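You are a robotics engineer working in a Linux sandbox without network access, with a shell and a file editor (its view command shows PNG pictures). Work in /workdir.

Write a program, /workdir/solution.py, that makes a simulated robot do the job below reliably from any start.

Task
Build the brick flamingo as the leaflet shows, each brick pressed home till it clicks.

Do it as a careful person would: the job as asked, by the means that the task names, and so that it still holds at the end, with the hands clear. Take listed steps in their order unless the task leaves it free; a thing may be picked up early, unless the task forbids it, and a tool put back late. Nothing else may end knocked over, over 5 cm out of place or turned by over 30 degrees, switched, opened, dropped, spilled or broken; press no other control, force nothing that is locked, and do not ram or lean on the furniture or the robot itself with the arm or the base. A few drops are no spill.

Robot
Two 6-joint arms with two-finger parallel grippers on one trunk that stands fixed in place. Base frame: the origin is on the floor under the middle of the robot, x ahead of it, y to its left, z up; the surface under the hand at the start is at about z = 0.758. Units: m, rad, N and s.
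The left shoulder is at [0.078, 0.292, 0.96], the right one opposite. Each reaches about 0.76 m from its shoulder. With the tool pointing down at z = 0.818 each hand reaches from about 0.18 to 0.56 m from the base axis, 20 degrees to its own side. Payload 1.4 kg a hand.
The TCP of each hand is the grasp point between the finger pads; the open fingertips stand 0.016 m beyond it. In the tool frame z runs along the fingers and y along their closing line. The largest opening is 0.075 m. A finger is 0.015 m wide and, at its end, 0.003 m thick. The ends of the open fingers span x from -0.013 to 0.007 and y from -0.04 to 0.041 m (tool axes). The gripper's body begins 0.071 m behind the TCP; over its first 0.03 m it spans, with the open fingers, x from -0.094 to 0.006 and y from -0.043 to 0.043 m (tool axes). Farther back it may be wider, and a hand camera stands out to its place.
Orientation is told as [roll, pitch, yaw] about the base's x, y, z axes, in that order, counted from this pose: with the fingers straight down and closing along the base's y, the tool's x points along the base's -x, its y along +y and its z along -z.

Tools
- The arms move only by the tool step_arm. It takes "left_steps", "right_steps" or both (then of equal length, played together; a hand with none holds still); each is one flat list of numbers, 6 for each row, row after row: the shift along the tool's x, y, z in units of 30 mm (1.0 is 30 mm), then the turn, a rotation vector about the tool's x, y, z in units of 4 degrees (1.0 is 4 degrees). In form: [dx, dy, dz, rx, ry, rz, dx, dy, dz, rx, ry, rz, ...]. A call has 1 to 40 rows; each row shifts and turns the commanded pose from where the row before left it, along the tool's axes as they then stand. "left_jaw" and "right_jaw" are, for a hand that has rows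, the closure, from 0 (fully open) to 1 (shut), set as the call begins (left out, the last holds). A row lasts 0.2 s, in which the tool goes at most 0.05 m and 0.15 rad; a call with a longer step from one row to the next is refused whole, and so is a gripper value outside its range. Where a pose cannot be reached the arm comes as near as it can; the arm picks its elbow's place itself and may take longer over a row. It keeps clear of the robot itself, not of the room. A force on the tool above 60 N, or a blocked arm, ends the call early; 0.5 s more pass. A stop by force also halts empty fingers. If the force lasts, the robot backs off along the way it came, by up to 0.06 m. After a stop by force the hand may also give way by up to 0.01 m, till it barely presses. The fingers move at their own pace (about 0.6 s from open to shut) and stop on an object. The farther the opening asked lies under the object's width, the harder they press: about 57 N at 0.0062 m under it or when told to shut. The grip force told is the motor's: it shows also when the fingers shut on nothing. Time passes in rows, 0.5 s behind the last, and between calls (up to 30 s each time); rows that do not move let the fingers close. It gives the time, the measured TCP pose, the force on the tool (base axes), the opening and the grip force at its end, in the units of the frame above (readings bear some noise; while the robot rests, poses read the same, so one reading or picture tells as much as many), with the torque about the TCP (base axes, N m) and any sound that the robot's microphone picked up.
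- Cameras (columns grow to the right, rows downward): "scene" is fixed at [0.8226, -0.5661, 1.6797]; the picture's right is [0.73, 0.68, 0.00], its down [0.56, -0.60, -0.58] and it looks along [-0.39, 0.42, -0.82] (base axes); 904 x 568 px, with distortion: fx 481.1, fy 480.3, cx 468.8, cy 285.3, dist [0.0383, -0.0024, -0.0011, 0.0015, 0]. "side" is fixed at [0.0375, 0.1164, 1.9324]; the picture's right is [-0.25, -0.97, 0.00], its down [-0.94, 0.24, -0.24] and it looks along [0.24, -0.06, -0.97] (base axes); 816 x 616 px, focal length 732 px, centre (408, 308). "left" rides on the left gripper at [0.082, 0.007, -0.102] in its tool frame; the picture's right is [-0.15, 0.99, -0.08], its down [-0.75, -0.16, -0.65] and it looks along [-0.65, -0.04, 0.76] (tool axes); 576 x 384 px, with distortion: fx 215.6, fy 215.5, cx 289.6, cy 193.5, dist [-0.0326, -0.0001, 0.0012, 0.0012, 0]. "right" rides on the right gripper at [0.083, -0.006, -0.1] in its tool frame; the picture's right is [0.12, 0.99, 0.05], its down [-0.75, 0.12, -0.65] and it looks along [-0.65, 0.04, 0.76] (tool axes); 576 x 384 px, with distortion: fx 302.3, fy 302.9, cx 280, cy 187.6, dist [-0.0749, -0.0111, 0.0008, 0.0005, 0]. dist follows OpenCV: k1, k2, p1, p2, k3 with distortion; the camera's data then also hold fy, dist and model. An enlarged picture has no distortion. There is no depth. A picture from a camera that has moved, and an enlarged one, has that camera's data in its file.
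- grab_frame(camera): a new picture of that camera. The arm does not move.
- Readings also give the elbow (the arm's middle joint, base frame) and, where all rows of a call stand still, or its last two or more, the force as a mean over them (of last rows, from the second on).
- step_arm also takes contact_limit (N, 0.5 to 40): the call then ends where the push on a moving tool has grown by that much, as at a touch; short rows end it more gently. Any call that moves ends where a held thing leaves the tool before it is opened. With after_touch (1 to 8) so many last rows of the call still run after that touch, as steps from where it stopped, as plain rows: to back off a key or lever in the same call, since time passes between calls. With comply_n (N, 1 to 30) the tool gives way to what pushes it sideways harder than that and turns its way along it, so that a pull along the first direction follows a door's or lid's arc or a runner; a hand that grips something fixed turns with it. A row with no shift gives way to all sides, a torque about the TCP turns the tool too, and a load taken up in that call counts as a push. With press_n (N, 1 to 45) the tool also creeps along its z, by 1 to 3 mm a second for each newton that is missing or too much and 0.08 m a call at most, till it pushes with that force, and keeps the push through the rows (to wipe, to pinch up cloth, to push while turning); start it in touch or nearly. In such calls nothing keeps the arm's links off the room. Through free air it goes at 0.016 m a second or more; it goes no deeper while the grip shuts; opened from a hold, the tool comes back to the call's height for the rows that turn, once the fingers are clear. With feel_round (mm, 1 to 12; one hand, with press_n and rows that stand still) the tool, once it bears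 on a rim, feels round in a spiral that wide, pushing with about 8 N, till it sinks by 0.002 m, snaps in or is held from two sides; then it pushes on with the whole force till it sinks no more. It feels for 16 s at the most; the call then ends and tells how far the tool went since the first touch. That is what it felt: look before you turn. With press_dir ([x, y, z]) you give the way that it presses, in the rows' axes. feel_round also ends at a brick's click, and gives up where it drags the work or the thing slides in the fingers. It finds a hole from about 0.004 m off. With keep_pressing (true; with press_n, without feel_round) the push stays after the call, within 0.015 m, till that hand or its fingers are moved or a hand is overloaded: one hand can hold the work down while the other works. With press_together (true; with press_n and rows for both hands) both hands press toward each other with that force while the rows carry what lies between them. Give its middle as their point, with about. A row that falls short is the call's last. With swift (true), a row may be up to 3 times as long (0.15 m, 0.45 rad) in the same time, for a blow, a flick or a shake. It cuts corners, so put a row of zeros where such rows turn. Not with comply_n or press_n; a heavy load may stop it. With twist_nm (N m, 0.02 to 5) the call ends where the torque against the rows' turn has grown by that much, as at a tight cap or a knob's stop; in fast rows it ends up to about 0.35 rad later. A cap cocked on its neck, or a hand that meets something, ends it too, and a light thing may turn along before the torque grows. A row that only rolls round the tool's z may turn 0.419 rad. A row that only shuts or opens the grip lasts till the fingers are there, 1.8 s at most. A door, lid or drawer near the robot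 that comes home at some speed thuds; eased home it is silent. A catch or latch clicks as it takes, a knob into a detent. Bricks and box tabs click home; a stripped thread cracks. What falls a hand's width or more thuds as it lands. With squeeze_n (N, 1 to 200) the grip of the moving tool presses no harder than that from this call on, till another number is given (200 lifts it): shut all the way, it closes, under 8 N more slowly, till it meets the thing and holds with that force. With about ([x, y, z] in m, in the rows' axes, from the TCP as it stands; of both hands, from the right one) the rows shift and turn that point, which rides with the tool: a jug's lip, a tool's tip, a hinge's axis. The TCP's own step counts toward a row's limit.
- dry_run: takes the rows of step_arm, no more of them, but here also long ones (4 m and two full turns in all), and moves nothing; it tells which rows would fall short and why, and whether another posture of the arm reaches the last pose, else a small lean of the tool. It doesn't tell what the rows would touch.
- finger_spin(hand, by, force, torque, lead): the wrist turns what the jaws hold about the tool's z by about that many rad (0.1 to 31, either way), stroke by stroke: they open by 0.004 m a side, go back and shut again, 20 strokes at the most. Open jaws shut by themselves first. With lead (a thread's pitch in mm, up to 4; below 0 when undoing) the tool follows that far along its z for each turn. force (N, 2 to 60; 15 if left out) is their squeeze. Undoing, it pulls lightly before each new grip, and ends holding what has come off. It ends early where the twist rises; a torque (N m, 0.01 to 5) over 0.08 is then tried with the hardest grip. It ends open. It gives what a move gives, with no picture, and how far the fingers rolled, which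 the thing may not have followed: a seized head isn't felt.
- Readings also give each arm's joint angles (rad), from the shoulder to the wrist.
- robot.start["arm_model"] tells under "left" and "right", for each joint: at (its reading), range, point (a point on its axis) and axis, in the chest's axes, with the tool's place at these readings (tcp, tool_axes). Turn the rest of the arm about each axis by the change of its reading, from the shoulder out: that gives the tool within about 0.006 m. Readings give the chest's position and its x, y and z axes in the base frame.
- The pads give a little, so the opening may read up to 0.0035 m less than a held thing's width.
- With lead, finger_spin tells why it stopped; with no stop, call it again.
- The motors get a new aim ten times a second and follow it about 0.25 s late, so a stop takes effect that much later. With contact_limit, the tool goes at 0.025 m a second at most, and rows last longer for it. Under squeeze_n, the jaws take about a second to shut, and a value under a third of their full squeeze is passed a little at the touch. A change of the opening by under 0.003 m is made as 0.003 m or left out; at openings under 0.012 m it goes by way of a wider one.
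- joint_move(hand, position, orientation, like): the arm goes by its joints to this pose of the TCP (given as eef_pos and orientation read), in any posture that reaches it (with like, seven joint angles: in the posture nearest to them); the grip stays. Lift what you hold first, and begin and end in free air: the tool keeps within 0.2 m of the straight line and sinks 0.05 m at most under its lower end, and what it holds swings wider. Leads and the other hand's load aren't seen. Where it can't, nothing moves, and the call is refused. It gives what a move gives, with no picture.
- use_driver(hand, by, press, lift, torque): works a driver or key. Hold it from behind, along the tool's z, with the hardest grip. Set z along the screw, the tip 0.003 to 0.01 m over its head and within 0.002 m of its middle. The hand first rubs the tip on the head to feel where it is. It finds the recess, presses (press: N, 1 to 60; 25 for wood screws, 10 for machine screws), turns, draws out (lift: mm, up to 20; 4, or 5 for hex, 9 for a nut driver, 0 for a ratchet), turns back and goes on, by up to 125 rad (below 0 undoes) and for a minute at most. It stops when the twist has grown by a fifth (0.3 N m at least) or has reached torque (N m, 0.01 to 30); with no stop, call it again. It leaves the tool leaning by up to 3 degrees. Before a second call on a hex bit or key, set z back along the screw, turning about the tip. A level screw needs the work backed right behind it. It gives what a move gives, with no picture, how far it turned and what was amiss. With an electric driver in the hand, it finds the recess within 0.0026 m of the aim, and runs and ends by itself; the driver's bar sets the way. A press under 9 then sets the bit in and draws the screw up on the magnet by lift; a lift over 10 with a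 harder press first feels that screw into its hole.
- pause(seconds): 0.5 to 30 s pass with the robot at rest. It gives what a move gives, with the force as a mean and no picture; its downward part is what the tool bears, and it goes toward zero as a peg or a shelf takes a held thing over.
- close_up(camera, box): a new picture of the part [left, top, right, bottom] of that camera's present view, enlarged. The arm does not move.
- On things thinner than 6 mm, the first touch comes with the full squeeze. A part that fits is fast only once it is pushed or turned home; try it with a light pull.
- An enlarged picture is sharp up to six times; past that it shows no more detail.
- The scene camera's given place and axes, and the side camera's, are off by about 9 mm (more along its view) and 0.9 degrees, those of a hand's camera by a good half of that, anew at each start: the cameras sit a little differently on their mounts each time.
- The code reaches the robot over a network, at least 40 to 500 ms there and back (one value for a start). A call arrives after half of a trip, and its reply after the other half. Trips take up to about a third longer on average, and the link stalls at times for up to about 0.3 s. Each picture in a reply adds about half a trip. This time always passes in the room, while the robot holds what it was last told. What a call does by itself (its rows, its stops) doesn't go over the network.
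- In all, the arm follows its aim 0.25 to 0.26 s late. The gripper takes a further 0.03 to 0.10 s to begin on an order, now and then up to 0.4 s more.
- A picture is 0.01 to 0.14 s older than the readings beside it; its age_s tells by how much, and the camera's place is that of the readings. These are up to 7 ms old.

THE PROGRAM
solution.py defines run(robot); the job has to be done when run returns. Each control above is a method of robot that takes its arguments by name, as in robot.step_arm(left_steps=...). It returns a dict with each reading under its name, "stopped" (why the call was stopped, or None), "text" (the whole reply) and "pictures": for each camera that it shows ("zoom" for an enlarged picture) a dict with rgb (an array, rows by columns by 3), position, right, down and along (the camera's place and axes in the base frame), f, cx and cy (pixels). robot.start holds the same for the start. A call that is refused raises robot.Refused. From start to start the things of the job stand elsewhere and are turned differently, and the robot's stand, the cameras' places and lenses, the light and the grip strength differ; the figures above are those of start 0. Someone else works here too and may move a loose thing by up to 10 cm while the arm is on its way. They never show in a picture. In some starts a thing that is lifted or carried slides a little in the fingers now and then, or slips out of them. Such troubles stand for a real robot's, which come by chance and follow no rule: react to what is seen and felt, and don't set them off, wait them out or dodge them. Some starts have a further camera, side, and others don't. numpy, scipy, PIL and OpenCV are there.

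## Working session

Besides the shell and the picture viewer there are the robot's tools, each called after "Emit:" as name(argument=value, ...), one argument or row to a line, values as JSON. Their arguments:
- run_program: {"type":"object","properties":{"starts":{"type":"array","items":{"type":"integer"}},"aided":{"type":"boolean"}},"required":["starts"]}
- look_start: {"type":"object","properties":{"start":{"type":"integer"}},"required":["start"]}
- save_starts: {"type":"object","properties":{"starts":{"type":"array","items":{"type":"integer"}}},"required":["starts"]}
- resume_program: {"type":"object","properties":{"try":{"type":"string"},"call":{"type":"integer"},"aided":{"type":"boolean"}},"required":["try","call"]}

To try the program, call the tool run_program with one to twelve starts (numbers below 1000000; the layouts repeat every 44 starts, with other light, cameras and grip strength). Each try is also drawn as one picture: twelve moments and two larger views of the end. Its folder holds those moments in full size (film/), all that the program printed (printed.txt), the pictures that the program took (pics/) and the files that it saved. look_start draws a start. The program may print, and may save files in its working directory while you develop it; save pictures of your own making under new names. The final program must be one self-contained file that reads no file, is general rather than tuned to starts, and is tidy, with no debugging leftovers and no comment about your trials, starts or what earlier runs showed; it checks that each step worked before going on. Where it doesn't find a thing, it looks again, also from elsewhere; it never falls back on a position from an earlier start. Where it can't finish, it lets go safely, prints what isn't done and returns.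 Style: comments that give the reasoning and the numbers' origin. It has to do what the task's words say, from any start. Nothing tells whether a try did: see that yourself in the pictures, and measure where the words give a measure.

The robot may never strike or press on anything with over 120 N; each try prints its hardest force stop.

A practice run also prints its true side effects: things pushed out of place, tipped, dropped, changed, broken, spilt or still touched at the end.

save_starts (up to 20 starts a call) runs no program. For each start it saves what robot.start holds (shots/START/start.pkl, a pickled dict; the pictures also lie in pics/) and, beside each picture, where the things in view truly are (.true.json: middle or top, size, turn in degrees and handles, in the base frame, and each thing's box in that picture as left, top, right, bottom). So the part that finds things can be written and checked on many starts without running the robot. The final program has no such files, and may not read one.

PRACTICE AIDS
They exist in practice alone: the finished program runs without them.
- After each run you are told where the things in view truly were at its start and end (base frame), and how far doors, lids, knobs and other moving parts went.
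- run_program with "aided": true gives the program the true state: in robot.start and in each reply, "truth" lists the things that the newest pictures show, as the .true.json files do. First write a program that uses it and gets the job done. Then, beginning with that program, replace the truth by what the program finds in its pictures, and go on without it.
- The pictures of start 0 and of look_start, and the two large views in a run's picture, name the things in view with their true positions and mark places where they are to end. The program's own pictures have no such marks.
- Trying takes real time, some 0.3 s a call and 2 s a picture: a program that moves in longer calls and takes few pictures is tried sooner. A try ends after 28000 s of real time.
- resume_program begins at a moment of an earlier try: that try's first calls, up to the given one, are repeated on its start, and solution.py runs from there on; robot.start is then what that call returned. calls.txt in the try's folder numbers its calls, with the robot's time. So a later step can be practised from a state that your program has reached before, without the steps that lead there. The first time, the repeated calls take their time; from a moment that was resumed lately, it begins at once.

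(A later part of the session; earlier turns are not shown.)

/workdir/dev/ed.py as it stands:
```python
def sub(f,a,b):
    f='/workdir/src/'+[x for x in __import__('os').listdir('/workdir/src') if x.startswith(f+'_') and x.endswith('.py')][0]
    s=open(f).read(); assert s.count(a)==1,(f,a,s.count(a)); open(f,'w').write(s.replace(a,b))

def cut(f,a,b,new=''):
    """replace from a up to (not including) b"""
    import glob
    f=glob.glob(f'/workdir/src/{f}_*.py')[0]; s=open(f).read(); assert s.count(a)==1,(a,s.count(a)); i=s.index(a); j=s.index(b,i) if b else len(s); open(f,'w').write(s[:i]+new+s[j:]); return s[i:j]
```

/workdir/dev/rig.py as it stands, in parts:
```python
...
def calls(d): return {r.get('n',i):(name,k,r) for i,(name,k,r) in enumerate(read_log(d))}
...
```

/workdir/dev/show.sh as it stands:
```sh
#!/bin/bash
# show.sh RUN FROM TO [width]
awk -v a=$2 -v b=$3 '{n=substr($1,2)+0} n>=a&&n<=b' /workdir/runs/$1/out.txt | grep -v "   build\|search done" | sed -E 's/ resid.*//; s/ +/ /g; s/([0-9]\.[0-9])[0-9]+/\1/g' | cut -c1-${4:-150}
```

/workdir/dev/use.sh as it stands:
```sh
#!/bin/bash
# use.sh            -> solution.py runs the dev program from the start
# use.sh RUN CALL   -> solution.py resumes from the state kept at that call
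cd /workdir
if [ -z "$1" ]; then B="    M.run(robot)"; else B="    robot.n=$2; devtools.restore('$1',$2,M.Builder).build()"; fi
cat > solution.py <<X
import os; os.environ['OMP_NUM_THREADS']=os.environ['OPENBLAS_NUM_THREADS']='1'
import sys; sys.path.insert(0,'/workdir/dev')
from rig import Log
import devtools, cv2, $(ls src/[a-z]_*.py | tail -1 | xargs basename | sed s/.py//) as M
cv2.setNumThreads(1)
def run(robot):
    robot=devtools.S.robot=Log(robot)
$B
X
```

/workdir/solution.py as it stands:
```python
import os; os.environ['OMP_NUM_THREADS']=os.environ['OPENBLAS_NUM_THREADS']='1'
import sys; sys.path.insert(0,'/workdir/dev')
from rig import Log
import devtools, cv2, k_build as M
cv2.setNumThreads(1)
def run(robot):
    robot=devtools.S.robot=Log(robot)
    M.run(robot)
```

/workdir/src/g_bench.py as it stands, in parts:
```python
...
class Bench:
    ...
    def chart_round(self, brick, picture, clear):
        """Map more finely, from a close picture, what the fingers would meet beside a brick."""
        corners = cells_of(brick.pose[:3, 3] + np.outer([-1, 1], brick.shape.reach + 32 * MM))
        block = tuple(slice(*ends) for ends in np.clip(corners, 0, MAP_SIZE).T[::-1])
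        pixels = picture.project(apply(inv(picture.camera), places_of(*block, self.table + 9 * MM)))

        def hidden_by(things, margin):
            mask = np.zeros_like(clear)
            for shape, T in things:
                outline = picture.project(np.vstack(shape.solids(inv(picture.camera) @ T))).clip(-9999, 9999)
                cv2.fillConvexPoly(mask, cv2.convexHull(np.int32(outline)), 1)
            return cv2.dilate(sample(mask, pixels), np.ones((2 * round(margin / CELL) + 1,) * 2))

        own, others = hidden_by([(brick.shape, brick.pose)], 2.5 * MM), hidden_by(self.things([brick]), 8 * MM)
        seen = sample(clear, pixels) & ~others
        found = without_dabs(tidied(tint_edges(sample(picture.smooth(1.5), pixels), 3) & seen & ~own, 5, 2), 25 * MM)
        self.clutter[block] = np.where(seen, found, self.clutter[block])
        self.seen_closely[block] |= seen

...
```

View /tmp/p.png

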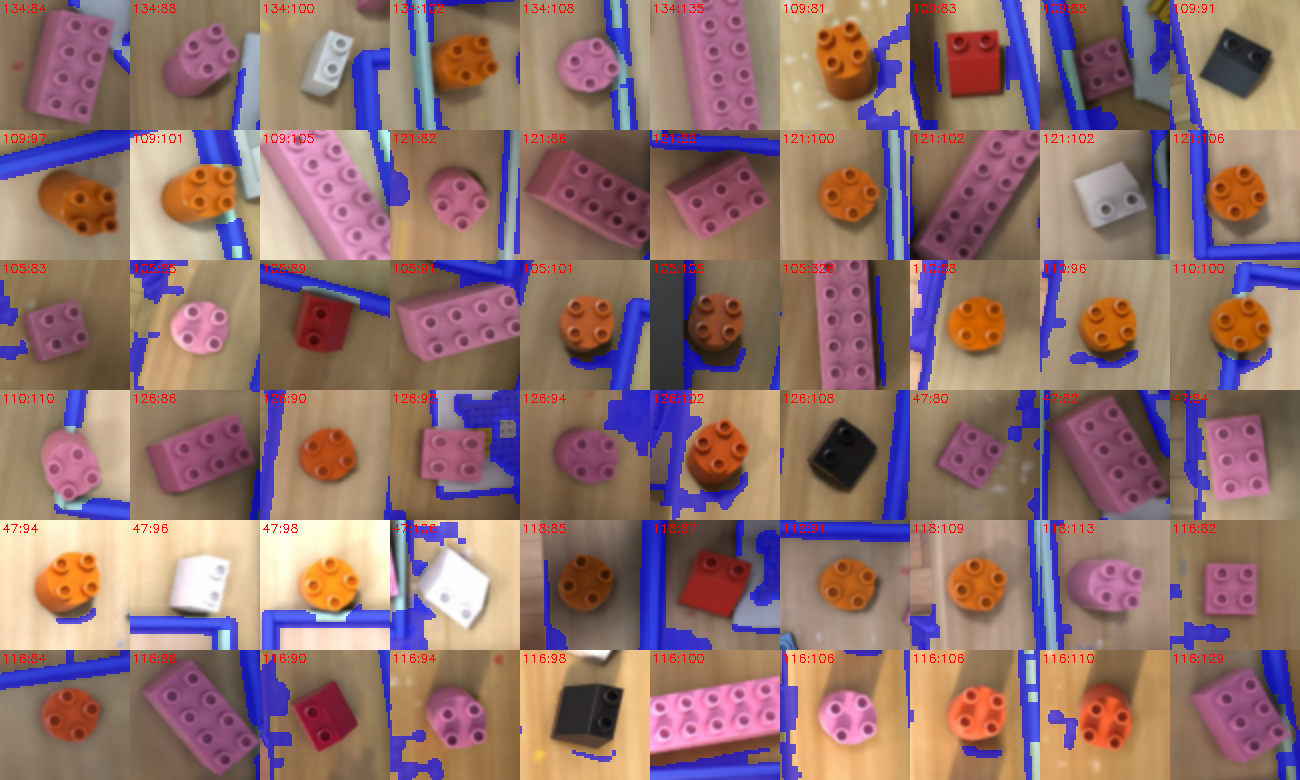

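```bash
cd /workdir && python3 - <<'E'
import sys; sys.path.insert(0,'dev')
from ed import *
sub('g','& seen & ~own, 5, 2), 25 * MM)','& seen & ~own, 7, 2), 28 * MM)')
E
dev/show.sh 039_start134 270 300 200; grep -n "state" runs/039_start134/out.txt | head -20; dev/use.sh 039_start134 278
```

```text
#270 measure 0.7 0.9 off [0.1 -0.0 3.1 0.0 -0.1 0.0] slip [-0.0 0.0 0.0] place [0.1 -0.9 -0.1 -0.1] F 3.5
#271 press 12 
#272 measure 0.7 0.9 off [0.1 -0.0 2.7 0.0 -0.1 0.0] slip [0.0 -0.0 0.0] place [-0.3 -0.2 0.1 0.1] F 2.3
#273 press 26 click
#274 measure 0.6 0.9 off [0.1 -0.1 -0.0 -0.0 -0.3 0.0] slip [-0.0 0.0 0.0] place [-0.2 -0.2 -0.0 -0.0] F 0.3
#278 left [-0.7 0.2 1.0 -0.0 0.1 0.1]
#278 BUILT 4
#278 -- state, built 4 t 666 cpu 46.2
#278 plan (6.2)
#278 pick left orange round brick [612 155 756] lean [20] twist 0 pad [-0.0 -0.0 13] [-0.0 1.3 -0.9 -0.4 -0.3 1.8]
#282 again orange round brick 0.8 True [2.1 -4.7 -1.4] 0.3 ((orange round brick 109)) 109
#284 down 0.7 [1.0 -0.3 0.3] [-1.7 0.4 7.0]
#286 settled [-0.4 -0.7 0.3]
#287 HEARD thud
#287 too wide 37 [-1.9 -0.8 0.8]
#293 too wide 37.2 [0.7 0.4 1.6]
#299 too wide 37 [-2.5 0.8 1.4]
1:#0 -- state, built 0 t 1.68 cpu 1.6
39:#135 -- state, built 0 t 259 cpu 29.8
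90:#188 -- state, built 1 t 432 cpu 34.9
117:#220 -- state, built 2 t 507 cpu 38.9
145:#249 -- state, built 3 t 583 cpu 42.3
173:#278 -- state, built 4 t 666 cpu 46.2
190:#314 -- state, built 4 t 729 cpu 47.8
221:#347 -- state, built 5 t 826 cpu 52.1
229:#353 -- state, built 5 t 838 cpu 53.3
252:#444 -- state, built 5 t 984 cpu 63.2
259:#452 -- state, built 5 t 999 cpu 64
298:#493 -- state, built 6 t 1140 cpu 69.3
311:#512 -- state, built 6 t 1177 cpu 70.9
342:#548 -- state, built 7 t 1270 cpu 75.1
355:#566 -- state, built 7 t 1302 cpu 76.8
397:#612 -- state, built 8 t 1497 cpu 82.1
432:#650 -- state, built 9 t 1608 cpu 86.8
475:#697 -- state, built 10 t 1745 cpu 92.1
```

```bash
cd /workdir && cat dev/devtools.py dev/rig.py; cat solution.py
```

```text
"""tracing used only by lines marked DEV"""
import pickle, time, numpy as np, cv2
np.set_printoptions(precision=2,suppress=True,linewidth=200)
class S: out=None; robot=None; t0=time.time(); n=0; quiet=False
def fmt(a):
    if isinstance(a,(float,np.floating)): return '%.3g'%a if abs(a)<100 else '%.0f'%a
    if isinstance(a,np.ndarray) and a.ndim==1 and a.dtype.kind=='f': return '['+' '.join('%.2f'%v if abs(v)<10 else '%.0f'%v for v in a)+']'
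    if isinstance(a,(list,tuple)): return '('+' '.join(fmt(v) for v in a)+')'
    return str(a)
def trace(*a):
    if S.robot is None:
        if not S.quiet: print(*map(fmt,a))
        return
    if S.out is None: S.out=open('out.txt','w')
    print('#%d'%S.robot.n,*map(fmt,a),file=S.out,flush=True)
def keep(tag,**data):
    """store data; pictures are stored by the number of the call that took them"""
    if S.robot is not None: S.robot.note(tag,data)
def mmdeg(T):
    return np.r_[T[:3,3]*1000,np.degrees(cv2.Rodrigues(T[:3,:3])[0].ravel())]
import zlib, io, sys
class P(pickle.Pickler):
    def persistent_id(s,o):
        if o is S.robot: return 'robot'
        if o is S.robot.Refused: return 'refused'
        if type(o).__name__=='Shape': return o.name
class U(pickle.Unpickler):
    def persistent_load(s,k):
        import b_shapes
        return S.robot if k=='robot' else getattr(S.robot,'Refused',KeyError) if k=='refused' else {x.name:x for x in b_shapes.SHAPES}[k]
def checkpoint(job):
    if S.robot is None: return
    b=io.BytesIO(); P(b).dump(job.__dict__); keep('state',n=S.robot.n,blob=zlib.compress(b.getvalue(),1)); trace('-- state, built',len(job.bench.built)-1,'t',time.time()-S.t0,'cpu',time.process_time())
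def restore(run,n,cls):
    from rig import notes
    blob=[k['blob'] for k in notes(run,'state') if k['n']==n or n is None][-1]
    job=cls.__new__(cls); job.__dict__.update(U(io.BytesIO(zlib.decompress(blob))).load())
    if hasattr(job.bench,'failed'): job.bench.tried=job.bench.failed
    if not hasattr(job.bench,'seen_closely'): job.bench.seen_closely=job.bench.clutter*0
    for a in job.arms: a.pops=getattr(a,'pops',0)
    return job
"""dev helpers: logging proxy and a plain arm driver"""
import sys, pickle, time, numpy as np
sys.path.insert(0,'/workdir/src')
from a_geom import *
np.set_printoptions(precision=2,suppress=True,linewidth=170)
class Log:
    def __init__(s,robot):
        s.robot=robot; s.start=robot.start; s.Refused=robot.Refused; s.f=open('log.pkl','wb'); s.g=open('notes.pkl','wb'); s.n=0
        pickle.dump(('start',{},robot.start),s.f)
    def note(s,tag,data): pickle.dump((tag,data),s.g); s.g.flush()
    def __getattr__(s,name):
        def call(**k):
            r=getattr(s.robot,name)(**k); s.n+=1
            pickle.dump((name,k,dict(r,pictures={c:dict(p,rgb=None,png=cv2.imencode('.jpg',np.asarray(p['rgb'])[...,::-1],[cv2.IMWRITE_JPEG_QUALITY,98,cv2.IMWRITE_JPEG_SAMPLING_FACTOR,cv2.IMWRITE_JPEG_SAMPLING_FACTOR_444])[1]) for c,p in (r.get('pictures') or {}).items()},n=s.n)),s.f); s.f.flush(); return r
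        return call
def read_log(d):
    out=[]
    with open(f'/workdir/runs/{d}/log.pkl','rb') as f:
        while True:
            try: out.append(pickle.load(f))
            except EOFError: return out
def pose(r,h): return frame(Rotation.from_euler('xyz',r[h+'_orientation']).as_matrix(),r[h+'_eef_pos'])@FINGERS_DOWN
class Plain:
    def __init__(s,robot,h):
        s.robot=robot; s.h=h
        st=robot.start
        am=st.get('arm_model') or pickle.load(open('/workdir/shots/0/start.pkl','rb'))['arm_model']
        s.kin=Kinematics(am[h],[0,0,.96]); s.C=pose(st,h); s.M=s.C.copy(); s.r=st
    def send(s,path,jaw=None,**k):
        rows=[]; p=s.C
        for T in path:
            v=to_twist(inv(p)@T); p=T; rows+=list(v[:3]/.03)+list(v[3:]/(4*DEG))
        k[s.h+'_steps']=[float(x) for x in rows]
        if jaw is not None: k[s.h+'_jaw']=jaw
        s.r=s.robot.step_arm(**k); s.C=p.copy(); s.M=pose(s.r,s.h); return s.r
    def line(s,T,step=.035,ang=.12):
        v=to_twist(inv(s.C)@T); n=int(max(1,np.ceil(norm(v[:3])/step),np.ceil(norm(v[3:])/ang)))
        return [blend(s.C,T,(i+1)/n) for i in range(n)]
    def go(s,T,step=.035,**k): return s.send(s.line(T,step),**k)
    def err(s,T=None):
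        T=s.C if T is None else T
        return np.r_[(s.M[:3,3]-T[:3,3])/MM, rotvec_of(s.M@inv(T))/DEG]
def tool(x,y,z,yaw=0,pitch=0,roll=0): return shift(x,y,z)@turn(EZ*yaw*DEG)@turn(EY*pitch*DEG)@turn(EX*roll*DEG)@FINGERS_DOWN
def project(p,X):
    d=np.asarray(X)-p['position']; z=d@p['along']
    return np.stack([p['cx']+p['f']*(d@p['right'])/z,p['cy']+p['f']*(d@p['down'])/z],-1)

def notes(d,tag):
    with open(f'/workdir/runs/{d}/notes.pkl','rb') as f:
        while True:
            try: t,k=pickle.load(f)
            except EOFError: return
            if t==tag: yield k
def calls(d): return {r.get('n',i):(name,k,r) for i,(name,k,r) in enumerate(read_log(d))}
def zoom(C,n):
    p=C[n][2]['pictures']['zoom']; return dict(p,rgb=cv2.imdecode(p['png'],1)[...,::-1]) if 'png' in p else p
import os; os.environ['OMP_NUM_THREADS']=os.environ['OPENBLAS_NUM_THREADS']='1'
import sys; sys.path.insert(0,'/workdir/dev')
from rig import Log
import devtools, cv2, k_build as M
cv2.setNumThreads(1)
def run(robot):
    robot=devtools.S.robot=Log(robot)
    robot.n=278; devtools.restore('039_start134',278,M.Builder).build()
```

```bash
cd /workdir && sed -i "s/devtools.restore('039_start134',278,M.Builder).build()/j=devtools.restore('039_start134',278,M.Builder); j.add_brick(); j.withdraw()/" solution.py && tail -2 solution.py
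```

```text
    robot=devtools.S.robot=Log(robot)
    robot.n=278; j=devtools.restore('039_start134',278,M.Builder); j.add_brick(); j.withdraw()
```

Emit:
resume_program(
  try="039_start134",
  call=278,
)

```text
start 134: the program ran to its end; ended at 649 s after 59 calls; force stops 0; side effects: none; picture: runs/040_start134/film.png
truly, at the start (base frame, m): light blue base plate middle [0.463, -0.126, 0.762], turned -84.0 degrees; light green two-by-two building plate middle [0.481, 0.195, 0.767], turned 173.0 degrees; orange round brick middle [0.618, 0.152, 0.768], turned -107.0 degrees; orange round brick middle [0.458, -0.012, 0.768], turned -95.0 degrees; orange round brick middle [0.563, -0.12, 0.768], turned -110.0 degrees; orange round brick middle [0.385, -0.584, 0.768], turned 48.0 degrees; pink two-by-six brick middle [0.54, 0.227, 0.773], turned -98.0 degrees; pink two-by-four brick middle [0.592, -0.564, 0.771], turned -78.0 degrees; white two-by-two sloped brick middle [0.547, 0.002, 0.768], turned -67.0 degrees; pink round brick middle [0.348, 0.244, 0.768], turned -33.0 degrees; red two-by-two sloped brick middle [0.405, -0.452, 0.773], turned 86.0 degrees; pink round brick middle [0.607, -0.429, 0.768], turned 58.0 degrees; pink two-by-three brick middle [0.383, 0.008, 0.768], turned 1.0 degrees; white one-by-two brick middle [0.334, 0.062, 0.768], turned 110.0 degrees; black two-by-two sloped brick middle [0.368, -0.124, 0.768], turned 146.0 degrees; pink two-by-two building plate middle [0.303, -0.582, 0.762], turned -79.0 degrees
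truly, at the end (base frame, m): light blue base plate middle [0.46, -0.125, 0.762], turned -84.0 degrees; light green two-by-two building plate middle [0.421, -0.065, 0.769], turned -174.0 degrees; orange round brick middle [0.463, -0.157, 0.794], turned -175.0 degrees; orange round brick middle [0.463, -0.157, 0.775], turned -84.0 degrees; orange round brick middle [0.458, -0.109, 0.775], turned -84.0 degrees; orange round brick middle [0.458, -0.109, 0.794], turned 95.0 degrees; pink two-by-six brick middle [0.537, 0.227, 0.773], turned -98.0 degrees; pink two-by-four brick middle [0.592, -0.564, 0.771], turned -78.0 degrees; white two-by-two sloped brick middle [0.547, 0.002, 0.768], turned -67.0 degrees; pink round brick middle [0.347, 0.244, 0.768], turned -33.0 degrees; red two-by-two sloped brick middle [0.405, -0.452, 0.773], turned 86.0 degrees; pink round brick middle [0.607, -0.429, 0.768], turned 58.0 degrees; pink two-by-three brick middle [0.383, 0.008, 0.768], turned 1.0 degrees; white one-by-two brick middle [0.334, 0.062, 0.768], turned 110.0 degrees; black two-by-two sloped brick middle [0.368, -0.124, 0.768], turned 146.0 degrees; pink two-by-two building plate middle [0.303, -0.582, 0.762], turned -79.0 degrees
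```

```bash
cd /workdir && dev/show.sh 040_start134 278 320 200; python3 - <<'E'
import sys; sys.path.insert(0,'/workdir/dev')
from rig import *
C=calls('040_start134')
for n in range(285,305):
    name,k,r=C[n]
    print(n,name,{a:b for a,b in k.items() if 'steps' not in a},r.get('time_s'),r.get('left_finger_gap'),r.get('left_gripper_force'),r.get('heard'))
E
```

```text
#278 -- state, built 4 t 418 cpu 1.9
#278 plan (6.2)
#278 pick left orange round brick [612 155 756] lean [20] twist 0 pad [-0.0 -0.0 13] [-0.0 1.3 -0.9 -0.4 -0.3 1.8]
#282 again orange round brick 0.7 True [2.4 -4.6 -1.3] 0.3 ((orange round brick 105)) 105
#284 down 0.8 [1.5 -0.4 1.7] [-2.3 -0.8 5.8]
#285 settled [-0.3 -1.0 -0.0]
#286 gently 41.5
#286 too wide 41.5 [-0.8 -1.0 -0.1]
#292 gently 31.2
#293 firmly 30.7 51
#295 hold 0.7 [-0.5 -0.5 -7.7 -0.9 -0.4 -0.9] 30.7
#295 deliver [inf inf inf inf] 5.1
#295 put left orange round brick [342 -48 757] -165
#297 hold 0.7 [-0.0 0.0 0.0 0.0 0.5 0.0] 30.7
#298 landed [1.0 -0.9 0.2 -0.1 -0.0 -0.1]
#302 left brick 0.9 [0.3 -0.0 0.9 0.1 -0.7 -0.2]
#302 -- state, built 4 t 457 cpu 3.5
#302 plan (0.8)
#302 pick right orange round brick [340 -48 759] lean [0.0] twist 0 pad [0.0 0.0 13] [0.8 0.7 0.1 -0.8 -0.0 1.0]
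#302 tight path 34.2
#306 again orange round brick 0.8 True [1.7 4.2 -0.6] 0.3 ((orange round brick 107)) 107
#308 down 0.7 [0.0 -0.2 0.2] [-1.6 -0.0 2.4]
#312 settled [-1.2 -0.7 -0.5]
#313 gently 31.7
#314 firmly 30.7 52
#316 hold 0.7 [0.0 -0.8 0.5 -0.2 0.0 0.0] 30.7
#316 deliver [inf 0.3 0.3 0.2] inf
#318 attach right orange round brick [0.4 0.8 -0.1 -0.6 -0.0 1.2] lean 0.2
#320 hold 0.7 [-0.0 0.1 0.0 0.0 -0.0 0.0] 30.7
285 step_arm {} 554.5 0.0449 0.8 None
286 step_arm {'squeeze_n': 2, 'left_jaw': 1.0} 556.2 0.0415 4.2 None
287 step_arm {'left_jaw': 0.4, 'squeeze_n': 200} 557.5 0.0454 0.0 None
288 step_arm {} 558.6 0.0454 0.1 None
289 step_arm {} 559.7 0.0454 0.1 None
290 step_arm {} 561.0 0.0456 0.1 None
291 step_arm {} 562.3 0.0456 0.1 None
292 step_arm {'squeeze_n': 2, 'left_jaw': 1.0} 563.8 0.0312 3.9 None
293 step_arm {'left_jaw': 1.0, 'squeeze_n': 200} 565.6 0.0307 51.0 None
294 step_arm {} 566.8 0.0307 50.2 None
295 close_up {'camera': 'left', 'box': [226.0139463613305, 163.13059276492356, 364.3353137121806, 255.34483766549027]} None None None None
296 step_arm {} 572.6 0.0307 50.5 None
297 close_up {'camera': 'left', 'box': [234.56968044595303, 166.4684227786941, 354.6327733656919, 246.5104847251867]} None None None None
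298 step_arm {} 576.2 0.0307 50.6 None
299 step_arm {} 577.7 0.0307 50.5 None
300 step_arm {'left_jaw': 0.4039999999999999, 'squeeze_n': 200} 579.2 0.0446 0.1 None
301 step_arm {} 581.5 0.0446 0.0 None
302 close_up {'camera': 'left', 'box': [222.81453704451846, 158.60714514617672, 365.6438956456683, 253.82671754694326]} None None None None
303 step_arm {} 587.8 0.0446 0.1 None
304 joint_move {'hand': 'left', 'position': [0.22860084387370544, 0.4429266871227478, 1.0257926594759124], 'orientation': [5.551115123125783e-17, -0.1609999999999998, 0.6929999999999998], 'like': [-0.702, -0.157, 0.0, 1.772, 1.367, 1.569, -0.009]} 588.9 0.0446 0.2 None
```

```bash
cd /workdir && python3 - <<'E'
import sys; sys.path.insert(0,'/workdir/dev')
from rig import *
C=calls('040_start134')
for n in list(range(283,295))+list(range(307,315)):
    name,k,r=C[n]
    h='left' if n<300 else 'right'
    if name=='step_arm': print(n,len(k[h+'_steps'])//6,np.reshape(k[h+'_steps'],(-1,6)).sum(0)*[30,30,30,4,4,4],np.array(r[h+'_eef_pos'])*1000,r[h+'_wrist_force'],r[h+'_finger_gap'])
E
```

```text
283 5 [-10.45   0.83  46.58  -0.78   0.63   0.84] [617.4 149.5 785.4] [0.4, 0.2, 2.3] 0.0446
285 2 [  4.48 -11.57  -5.02   2.57   0.31   0.58] [619.3 149.3 779.5] [6.0, 0.2, 0.7] 0.0449
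286 3 [-4.11  8.89  0.42 -2.52 -0.51 -0.65] [618.8 149.4 779.4] [5.6, 0.1, 0.8] 0.0415
287 2 [ 0. -0.  0.  0. -0.  0.] [619.1 149.6 779.1] [-1.2, 0.5, 1.0] 0.0454
288 1 [ 1.31 -1.87 -5.25  0.84 -0.16 -0.16] [619.4 150.1 779.6] [5.6, -0.9, -0.5] 0.0454
289 1 [ 0.88  0.05 -1.79  0.26 -0.22  0.16] [619.4 149.5 779.9] [1.5, 0.5, 0.1] 0.0454
290 2 [  5.08  -5.57 -10.33   1.44   0.24   0.48] [619.7 151.2 784.2] [-2.5, -0.8, -0.7] 0.0456
291 2 [-1.73  3.44  9.56 -1.29  0.67 -0.33] [620.9 151.6 784. ] [5.0, 0.0, 0.1] 0.0456
292 2 [-3.44 -0.53 -0.55  0.18 -0.14 -0.07] [621.9 149.8 788.5] [-9.7, 0.4, 1.6] 0.0312
293 2 [ 0.  0. -0. -0.  0. -0.] [623.  150.2 787.8] [2.5, -0.5, 1.2] 0.0307
294 1 [ 5.67 -2.16 -8.97  0.58  0.74  0.28] [624.9 151.1 797.6] [0.8, 0.1, -0.4] 0.0307
307 7 [ 1.83  2.08 50.71 -0.51  1.2   0.61] [341.4 -43.  780.5] [0.7, 0.3, 1.2] 0.0446
309 1 [ 2.23 -2.89  2.44  0.33 -0.07 -0.34] [341.9 -44.8 776.3] [-1.1, -2.4, 2.3] 0.0446
310 1 [-2.43 -0.68 -3.04  0.05  0.12  0.25] [341.1 -44.2 777. ] [-2.4, -3.1, 0.1] 0.0446
311 1 [ 0.83 -2.84 -1.05  0.22 -0.07  0.3 ] [345.3 -43.1 778.7] [-2.8, -3.8, 0.7] 0.0446
312 1 [-0.47  8.18  4.22 -1.43 -0.26 -0.84] [341.9 -43.8 777.5] [-2.9, -1.5, 1.0] 0.0446
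313 2 [-1.2  -4.56 -6.05  1.14 -0.31  0.37] [341.8 -43.9 777.8] [-0.7, -0.8, 0.4] 0.0317
314 2 [-0.  0.  0. -0. -0. -0.] [341.9 -43.8 777.9] [0.1, -0.4, -0.2] 0.0307
```

```bash
cd /workdir && dev/show.sh 039_start133 0 470 170 | grep -v measure | head -90; grep -n "INTERRUPTED\|stopped\|HEARD\|CLINGS" runs/039_start133/out.txt
```

```text
#0 -- state, built 0 t 1.3 cpu 1.6
#3 left fingers 1.1 [6.9 -3.0 -10 -0.0 -0.1 -0.3]
#6 right fingers 1.1 [-1.9 -4.4 1.2 0.4 -0.0 -0.4]
#34 calibrated [1.8 0.8 1.4 0.4 1.0 0.8 4.7 0.5 0.8 1.0 0.5 0.8] [490 48 756] -69.2 ([0.5 0.1 -0.0 1.6 -1.1 -1.8] [-0.0 0.1 0.1 -2.1 -0.9 1.7])
#60 leaflet [640 72] 6 20.8 12.1
#79 new pink 2x3 brick [457 -440 757] -26.4 0
#81 new pink 2x4 brick [523 -325 761] -24.6 0
#83 new white slope [601 -226 762] 80.8 0
#85 new green 2x2 plate [504 -218 760] -7.5 0
#87 new orange round brick [497 -86 756] -52.8 0
#89 new red slope [402 -44 755] 84.4 0
#91 new pink round brick [337 -17 758] -44.4 0
#95 new black slope [379 133 756] -160 0
#97 new orange round brick [313 186 757] -98.2 0
#99 new pink 2x2 plate [470 299 759] -54.9 0
#101 new orange round brick [428 385 760] -42.7 0
#103 new white slope [540 395 760] 20.7 0
#103 new orange round brick [574 436 756] -64.2 0
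#105 new pink round brick [276 419 757] -84.7 0
#142 again pink 2x3 brick 0.8 True [0.6 0.6 0.4] 1.8 ((pink 2x3 brick 157)) 208
#144 again pink 2x4 brick 0.9 True [-0.1 0.4 -0.2] 0.4 ((pink 2x4 brick 268)) 268
#146 again white slope 0.8 True [-0.5 1.5 0.7] 0.1 ((white slope 154)) 154
#148 again pink round brick 0.8 True [-1.0 -0.0 -0.7] 0.9 ((pink round brick 106)) 106
#152 again pink 2x2 plate 0.8 True [-0.4 -2.5 4.2] 8.1 ((pink 2x2 plate 135)) 136
#154 again white slope 0.6 True [-0.0 1.7 3.1] 1.2 ((orange round brick 112) (white 1x2 brick 102)) 77.7
#154 new white 1x2 brick [533 393 759] 20.6 0
#156 again pink round brick 0.8 True [0.0 -0.8 -1.3] 1.4 ((pink round brick 115)) 115
#336 again pink 2x3 brick 0.9 True [-0.5 -1.5 0.5] 0.5 ((pink 2x3 brick 240)) 240
#338 again pink 2x4 brick 0.9 True [-0.3 -2.0 0.2] 0.4 ((pink 2x4 brick 269)) 269
#340 again pink round brick 0.7 True [0.3 0.3 0.1] 0.8 ((red slope 144) (pink round brick 106)) 106
#344 again pink 2x2 plate 0.8 True [-0.1 1.4 -2.2] 0.7 ((pink 2x2 plate 139)) 122
#346 again pink round brick 0.9 True [0.8 1.1 1.6] 1.4 ((pink round brick 125)) 125
368:#875 INTERRUPTED the white slope has not stayed on its studs
388:#901 INTERRUPTED the white slope is no longer there
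456:#982    push stopped the left arm stopped: stopped in row 14 (left hand): the force on the tool passed its limit at 60 N (the readings are from after the stop); the commanded pose is now the measured one
```

```bash
cd /workdir && dev/show.sh 039_start133 470 520 170 | grep -v measure | head -20; grep -n "2x6" runs/039_start133/out.txt | head; dev/show.sh 039_start133 850 905 170; dev/show.sh 039_start133 970 1000 170; ls runs/039_start133
```

```text
#482 facing [0.2 0.3 0.5 0.3 0.6 2.4 0.8 1.6 1.1 1.4 1.2 2.8 3.8 4.1 3.9]
#482 facing [3.8 0.4 0.2 0.5 0.3 0.8 2.1 0.8 0.4 1.2 0.5 1.5 1.9 1.1 1.9]
#482 -- state, built 0 t 649 cpu 57.7
#482 slide plan 0.4 [0.0 0.0 0.0] 0.4 8.5 0
#482 plan (5.2)
#482 pick right green 2x2 plate [504 -218 760] lean [30] twist 0 pad [0.0 0.0 14] [0.2 0.6 0.2 -1.4 -0.1 -0.2]
#486 again green 2x2 plate 0.9 True [0.4 0.5 0.4] 0.6 ((green 2x2 plate 130)) 130
#488 down 0.8 [-0.3 -1.2 -0.7] [-0.8 -0.1 2.8]
#492 settled [1.4 0.5 0.4]
#495 hold 0.9 [-2.0 -0.2 0.1 -0.4 0.2 -0.2] 30.8
#495 deliver [inf inf inf 3.9] inf
#497 attach right green 2x2 plate [0.5 1.0 -0.4 -1.1 -0.0 -0.1] lean 30.3
#499 hold 0.9 [0.4 0.1 -0.1 0.2 -0.1 0.5] 30.8
#502 hover 0 miss 6.0 [-5.6 1.7 4.1 0.0 1.1 0.4]
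#504 hover 1 miss 1.5 [1.2 0.7 4.2 -0.0 -0.0 -0.2]
#506 hover 2 miss 0.6 [0.6 -0.1 4.1 0.0 0.1 -0.0]
#507 landed
#509 press 12 click
#514 left [0.7 -0.6 0.3 -0.2 -0.0 -0.1]
#514 BUILT 1
46:#482 search done, missing (pink 2x6 brick)
213:#697    new pink 2x6 brick [422 482 757] -130 0
216:#697 pick left pink 2x6 brick [422 482 757] lean [0.00] twist 0 pad [8.00 -0.00 20] [0.50 0.79 -0.06 -0.73 -0.00 0.37]
217:#699    again pink 2x6 brick 0.856 True [0.06 -1.22 -1.86] 0.82 ((pink 2x6 brick 391)) 391
223:#708 attach left pink 2x6 brick [-0.53 0.99 -0.61 -0.38 -0.01 -0.69] lean 0.522
#850 press 12 
#851 measure 0.7 0.8 off [-0.9 0.2 2.9 -0.0 0.1 -0.2] slip [-0.0 0.0 0.0] place [-0.3 0.3 -0.0 0.1] F 0.3
#852 press 26 
#853 measure 0.8 0.8 off [-0.9 0.2 2.8 -0.1 0.2 -0.3] slip [0.0 0.0 -0.0] place [0.3 -0.3 0.2 -0.0] F 2
#854 press 40 
#855 measure 0.7 0.8 off [-0.9 0.1 2.8 -0.0 0.0 -0.3] slip [0.0 0.0 -0.0] place [-0.2 0.2 -0.0 -0.0] F 1.7
#856 press 40 
#857 measure 0.8 0.8 off [-1.0 0.0 2.8 -0.1 0.1 -0.4] slip [0.0 0.0 -0.0] place [-0.6 0.6 -0.0 0.0] F 0.5
#858 press 40 
#859 measure 0.7 0.8 off [-1.0 0.0 2.8 -0.3 0.1 -0.3] slip [0.0 0.0 0.0] place [1.0 -0.5 0.3 -0.0] F 5.4
#860 press 47 
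#861 measure 0.7 0.8 off [-1.0 -0.3 2.3 -0.3 0.1 -0.3] slip [0.0 0.0 -0.0] place [-0.1 0.3 -0.3 0.0] F 0.8
#865 left [0.2 -0.6 0.6 0.0 0.2 0.1]
#866 seating 3.5 (0.4 0.4 0.5 0.5 0.6 0.7 0.2) 0.7
#868 top seen 0.9 1 [-0.5 -0.9 4.2 -0.3 -0.7 -1.6]
#872 top settled 7 left 3.5 10 [-0.7 0.0 0.5 -0.0 -0.1 0.0]
#873 top press 26 0 [4.1 0.0 3.9 0.1 1.0 -0.1]
#875 seating 0.7 (0.2 0.2 0.1 0.2 0.1 0.1 0.1) 0.7
#875 INTERRUPTED the white slope has not stayed on its studs
#877 -- state, built 6 t 1642 cpu 102
#881 new white slope [481 77 829] 111 12.8
#881 plan (14.8)
#881 pick left white slope [481 77 829] lean [20] twist 0 pad [-3.0 0.0 15] [-0.4 0.5 0.0 -1.0 -0.3 -0.7]
#883 again white slope 0.4 False [3.6 -4.0 -6.7] 8.8 ((white 1x2 brick 28.3)) 33.5
#885 down 0.6 [-1.3 -6.5 -1.8] [3.8 2.8 6.6]
#889 settled [0.8 -0.8 -1.1]
#892 hold 0.7 [8.2 -0.4 0.7 -1.7 -33 4.8] 30.8
#892 deliver [inf] 20.3
#892 put left white slope [402 348 756] 120
#894 hold 0.6 [8.9 -1.7 -0.0 -0.1 -1.1 -21] 30.8
#895 landed [0.6 1.7 -2.7 0.7 -0.0 0.3]
#899 left brick 0.6 [10 -1.5 9.3 -0.4 -2.3 4.8]
#899 -- state, built 6 t 1676 cpu 105
#899 plan (10.1)
#899 pick left white slope [401 347 754] lean [10] twist 0 pad [-3.0 0.0 14] [0.1 0.5 0.4 -0.9 0.1 1.9]
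#901 again white slope 0.1 False [6.8 -7.7 0.1] 4.0 () -20.5
#901 INTERRUPTED the white slope is no longer there
#903 -- state, built 6 t 1683 cpu 105
#905 new white slope [421 326 760] -44.8 0
#905 plan (11.1)
#905 pick left white slope [421 326 760] lean [10] twist 0 pad [-3.0 0.0 21] [0.0 0.5 0.3 -1.0 -0.1 -0.8]
#971 measure 0.8 0.8 off [1.0 -0.5 8.1 -0.2 0.0 0.0] slip [0.0 -0.0 -0.0] place [-0.7 -0.1 -0.0 -0.1] F -0.4
#971 hover 2 miss 1.8 [1.7 0.4 4.2 0.0 -0.3 -0.0]
#973 measure 0.8 0.8 off [0.4 0.2 7.1 -0.1 0.2 0.1] slip [-0.0 0.0 -0.0] place [-0.2 -0.3 0.5 -0.0] F -0.9
#973 hover 3 miss 1.5 [0.9 1.1 4.1 0.1 -0.0 0.1]
#975 measure 0.8 0.8 off [0.4 -0.9 9.3 -0.3 0.5 -0.1] slip [-0.0 0.0 0.0] place [-0.4 0.0 -0.8 0.0] F -1
#975 hover 4 miss 1.5 [1.4 0.3 4.1 0.0 0.0 -0.1]
#977 measure 0.8 0.8 off [-0.1 -0.3 6.1 -0.3 0.3 -0.0] slip [0.0 -0.0 0.0] place [-1.4 -0.0 0.3 -0.0] F -0.5
#977 hover 5 miss 0.3 [0.1 0.3 4.1 -0.1 0.1 -0.0]
#978 landed
#979 measure 0.8 0.8 off [0.2 -0.0 3.7 0.0 -0.2 0.0] slip [0.0 -0.0 0.0] place [-0.2 -0.2 -0.1 -0.0] F 1.2
#980 press 12 
#981 measure 0.8 0.8 off [0.2 -0.1 3.2 0.1 -0.3 0.0] slip [0.0 -0.0 0.0] place [-0.1 -0.4 0.1 -0.0] F 3.2
#982 push stopped the left arm stopped: stopped in row 14 (left hand): the force on the tool passed its limit at 60 N (the readings are from after the stop); the commande
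#983 press 26 click
#984 measure 0.7 0.8 off [0.2 -0.0 0.2 0.0 -0.3 0.0] slip [-0.0 0.0 0.0] place [0.9 -0.3 0.7 0.0] F 0.2
#988 left [-0.5 0.7 0.2 0.1 0.0 0.0]
#988 BUILT 8
#988 -- state, built 8 t 1853 cpu 116
#988 plan (1.0)
#988 pick left pink round brick [336 -17 757] lean [0.0] twist 0 pad [0.0 0.0 16] [-0.9 0.8 -0.1 -0.7 0.0 -0.8]
#991 again pink round brick 0.7 True [1.6 -2.7 2.3] 0.6 ((pink round brick 96.2)) 96.2
#993 down 0.7 [0.7 0.5 -1.2] [-0.9 0.4 3.1]
#997 settled [0.4 0.3 -0.0]
#1000 hold 0.7 [0.0 -0.0 -0.3 0.3 -0.0 0.4] 30.8
#1000 deliver [0.3 inf 0.3 0.6] inf
calls.txt
film
film.png
log.pkl
notes.pkl
out.txt
pics
printed.txt
solution.py
```

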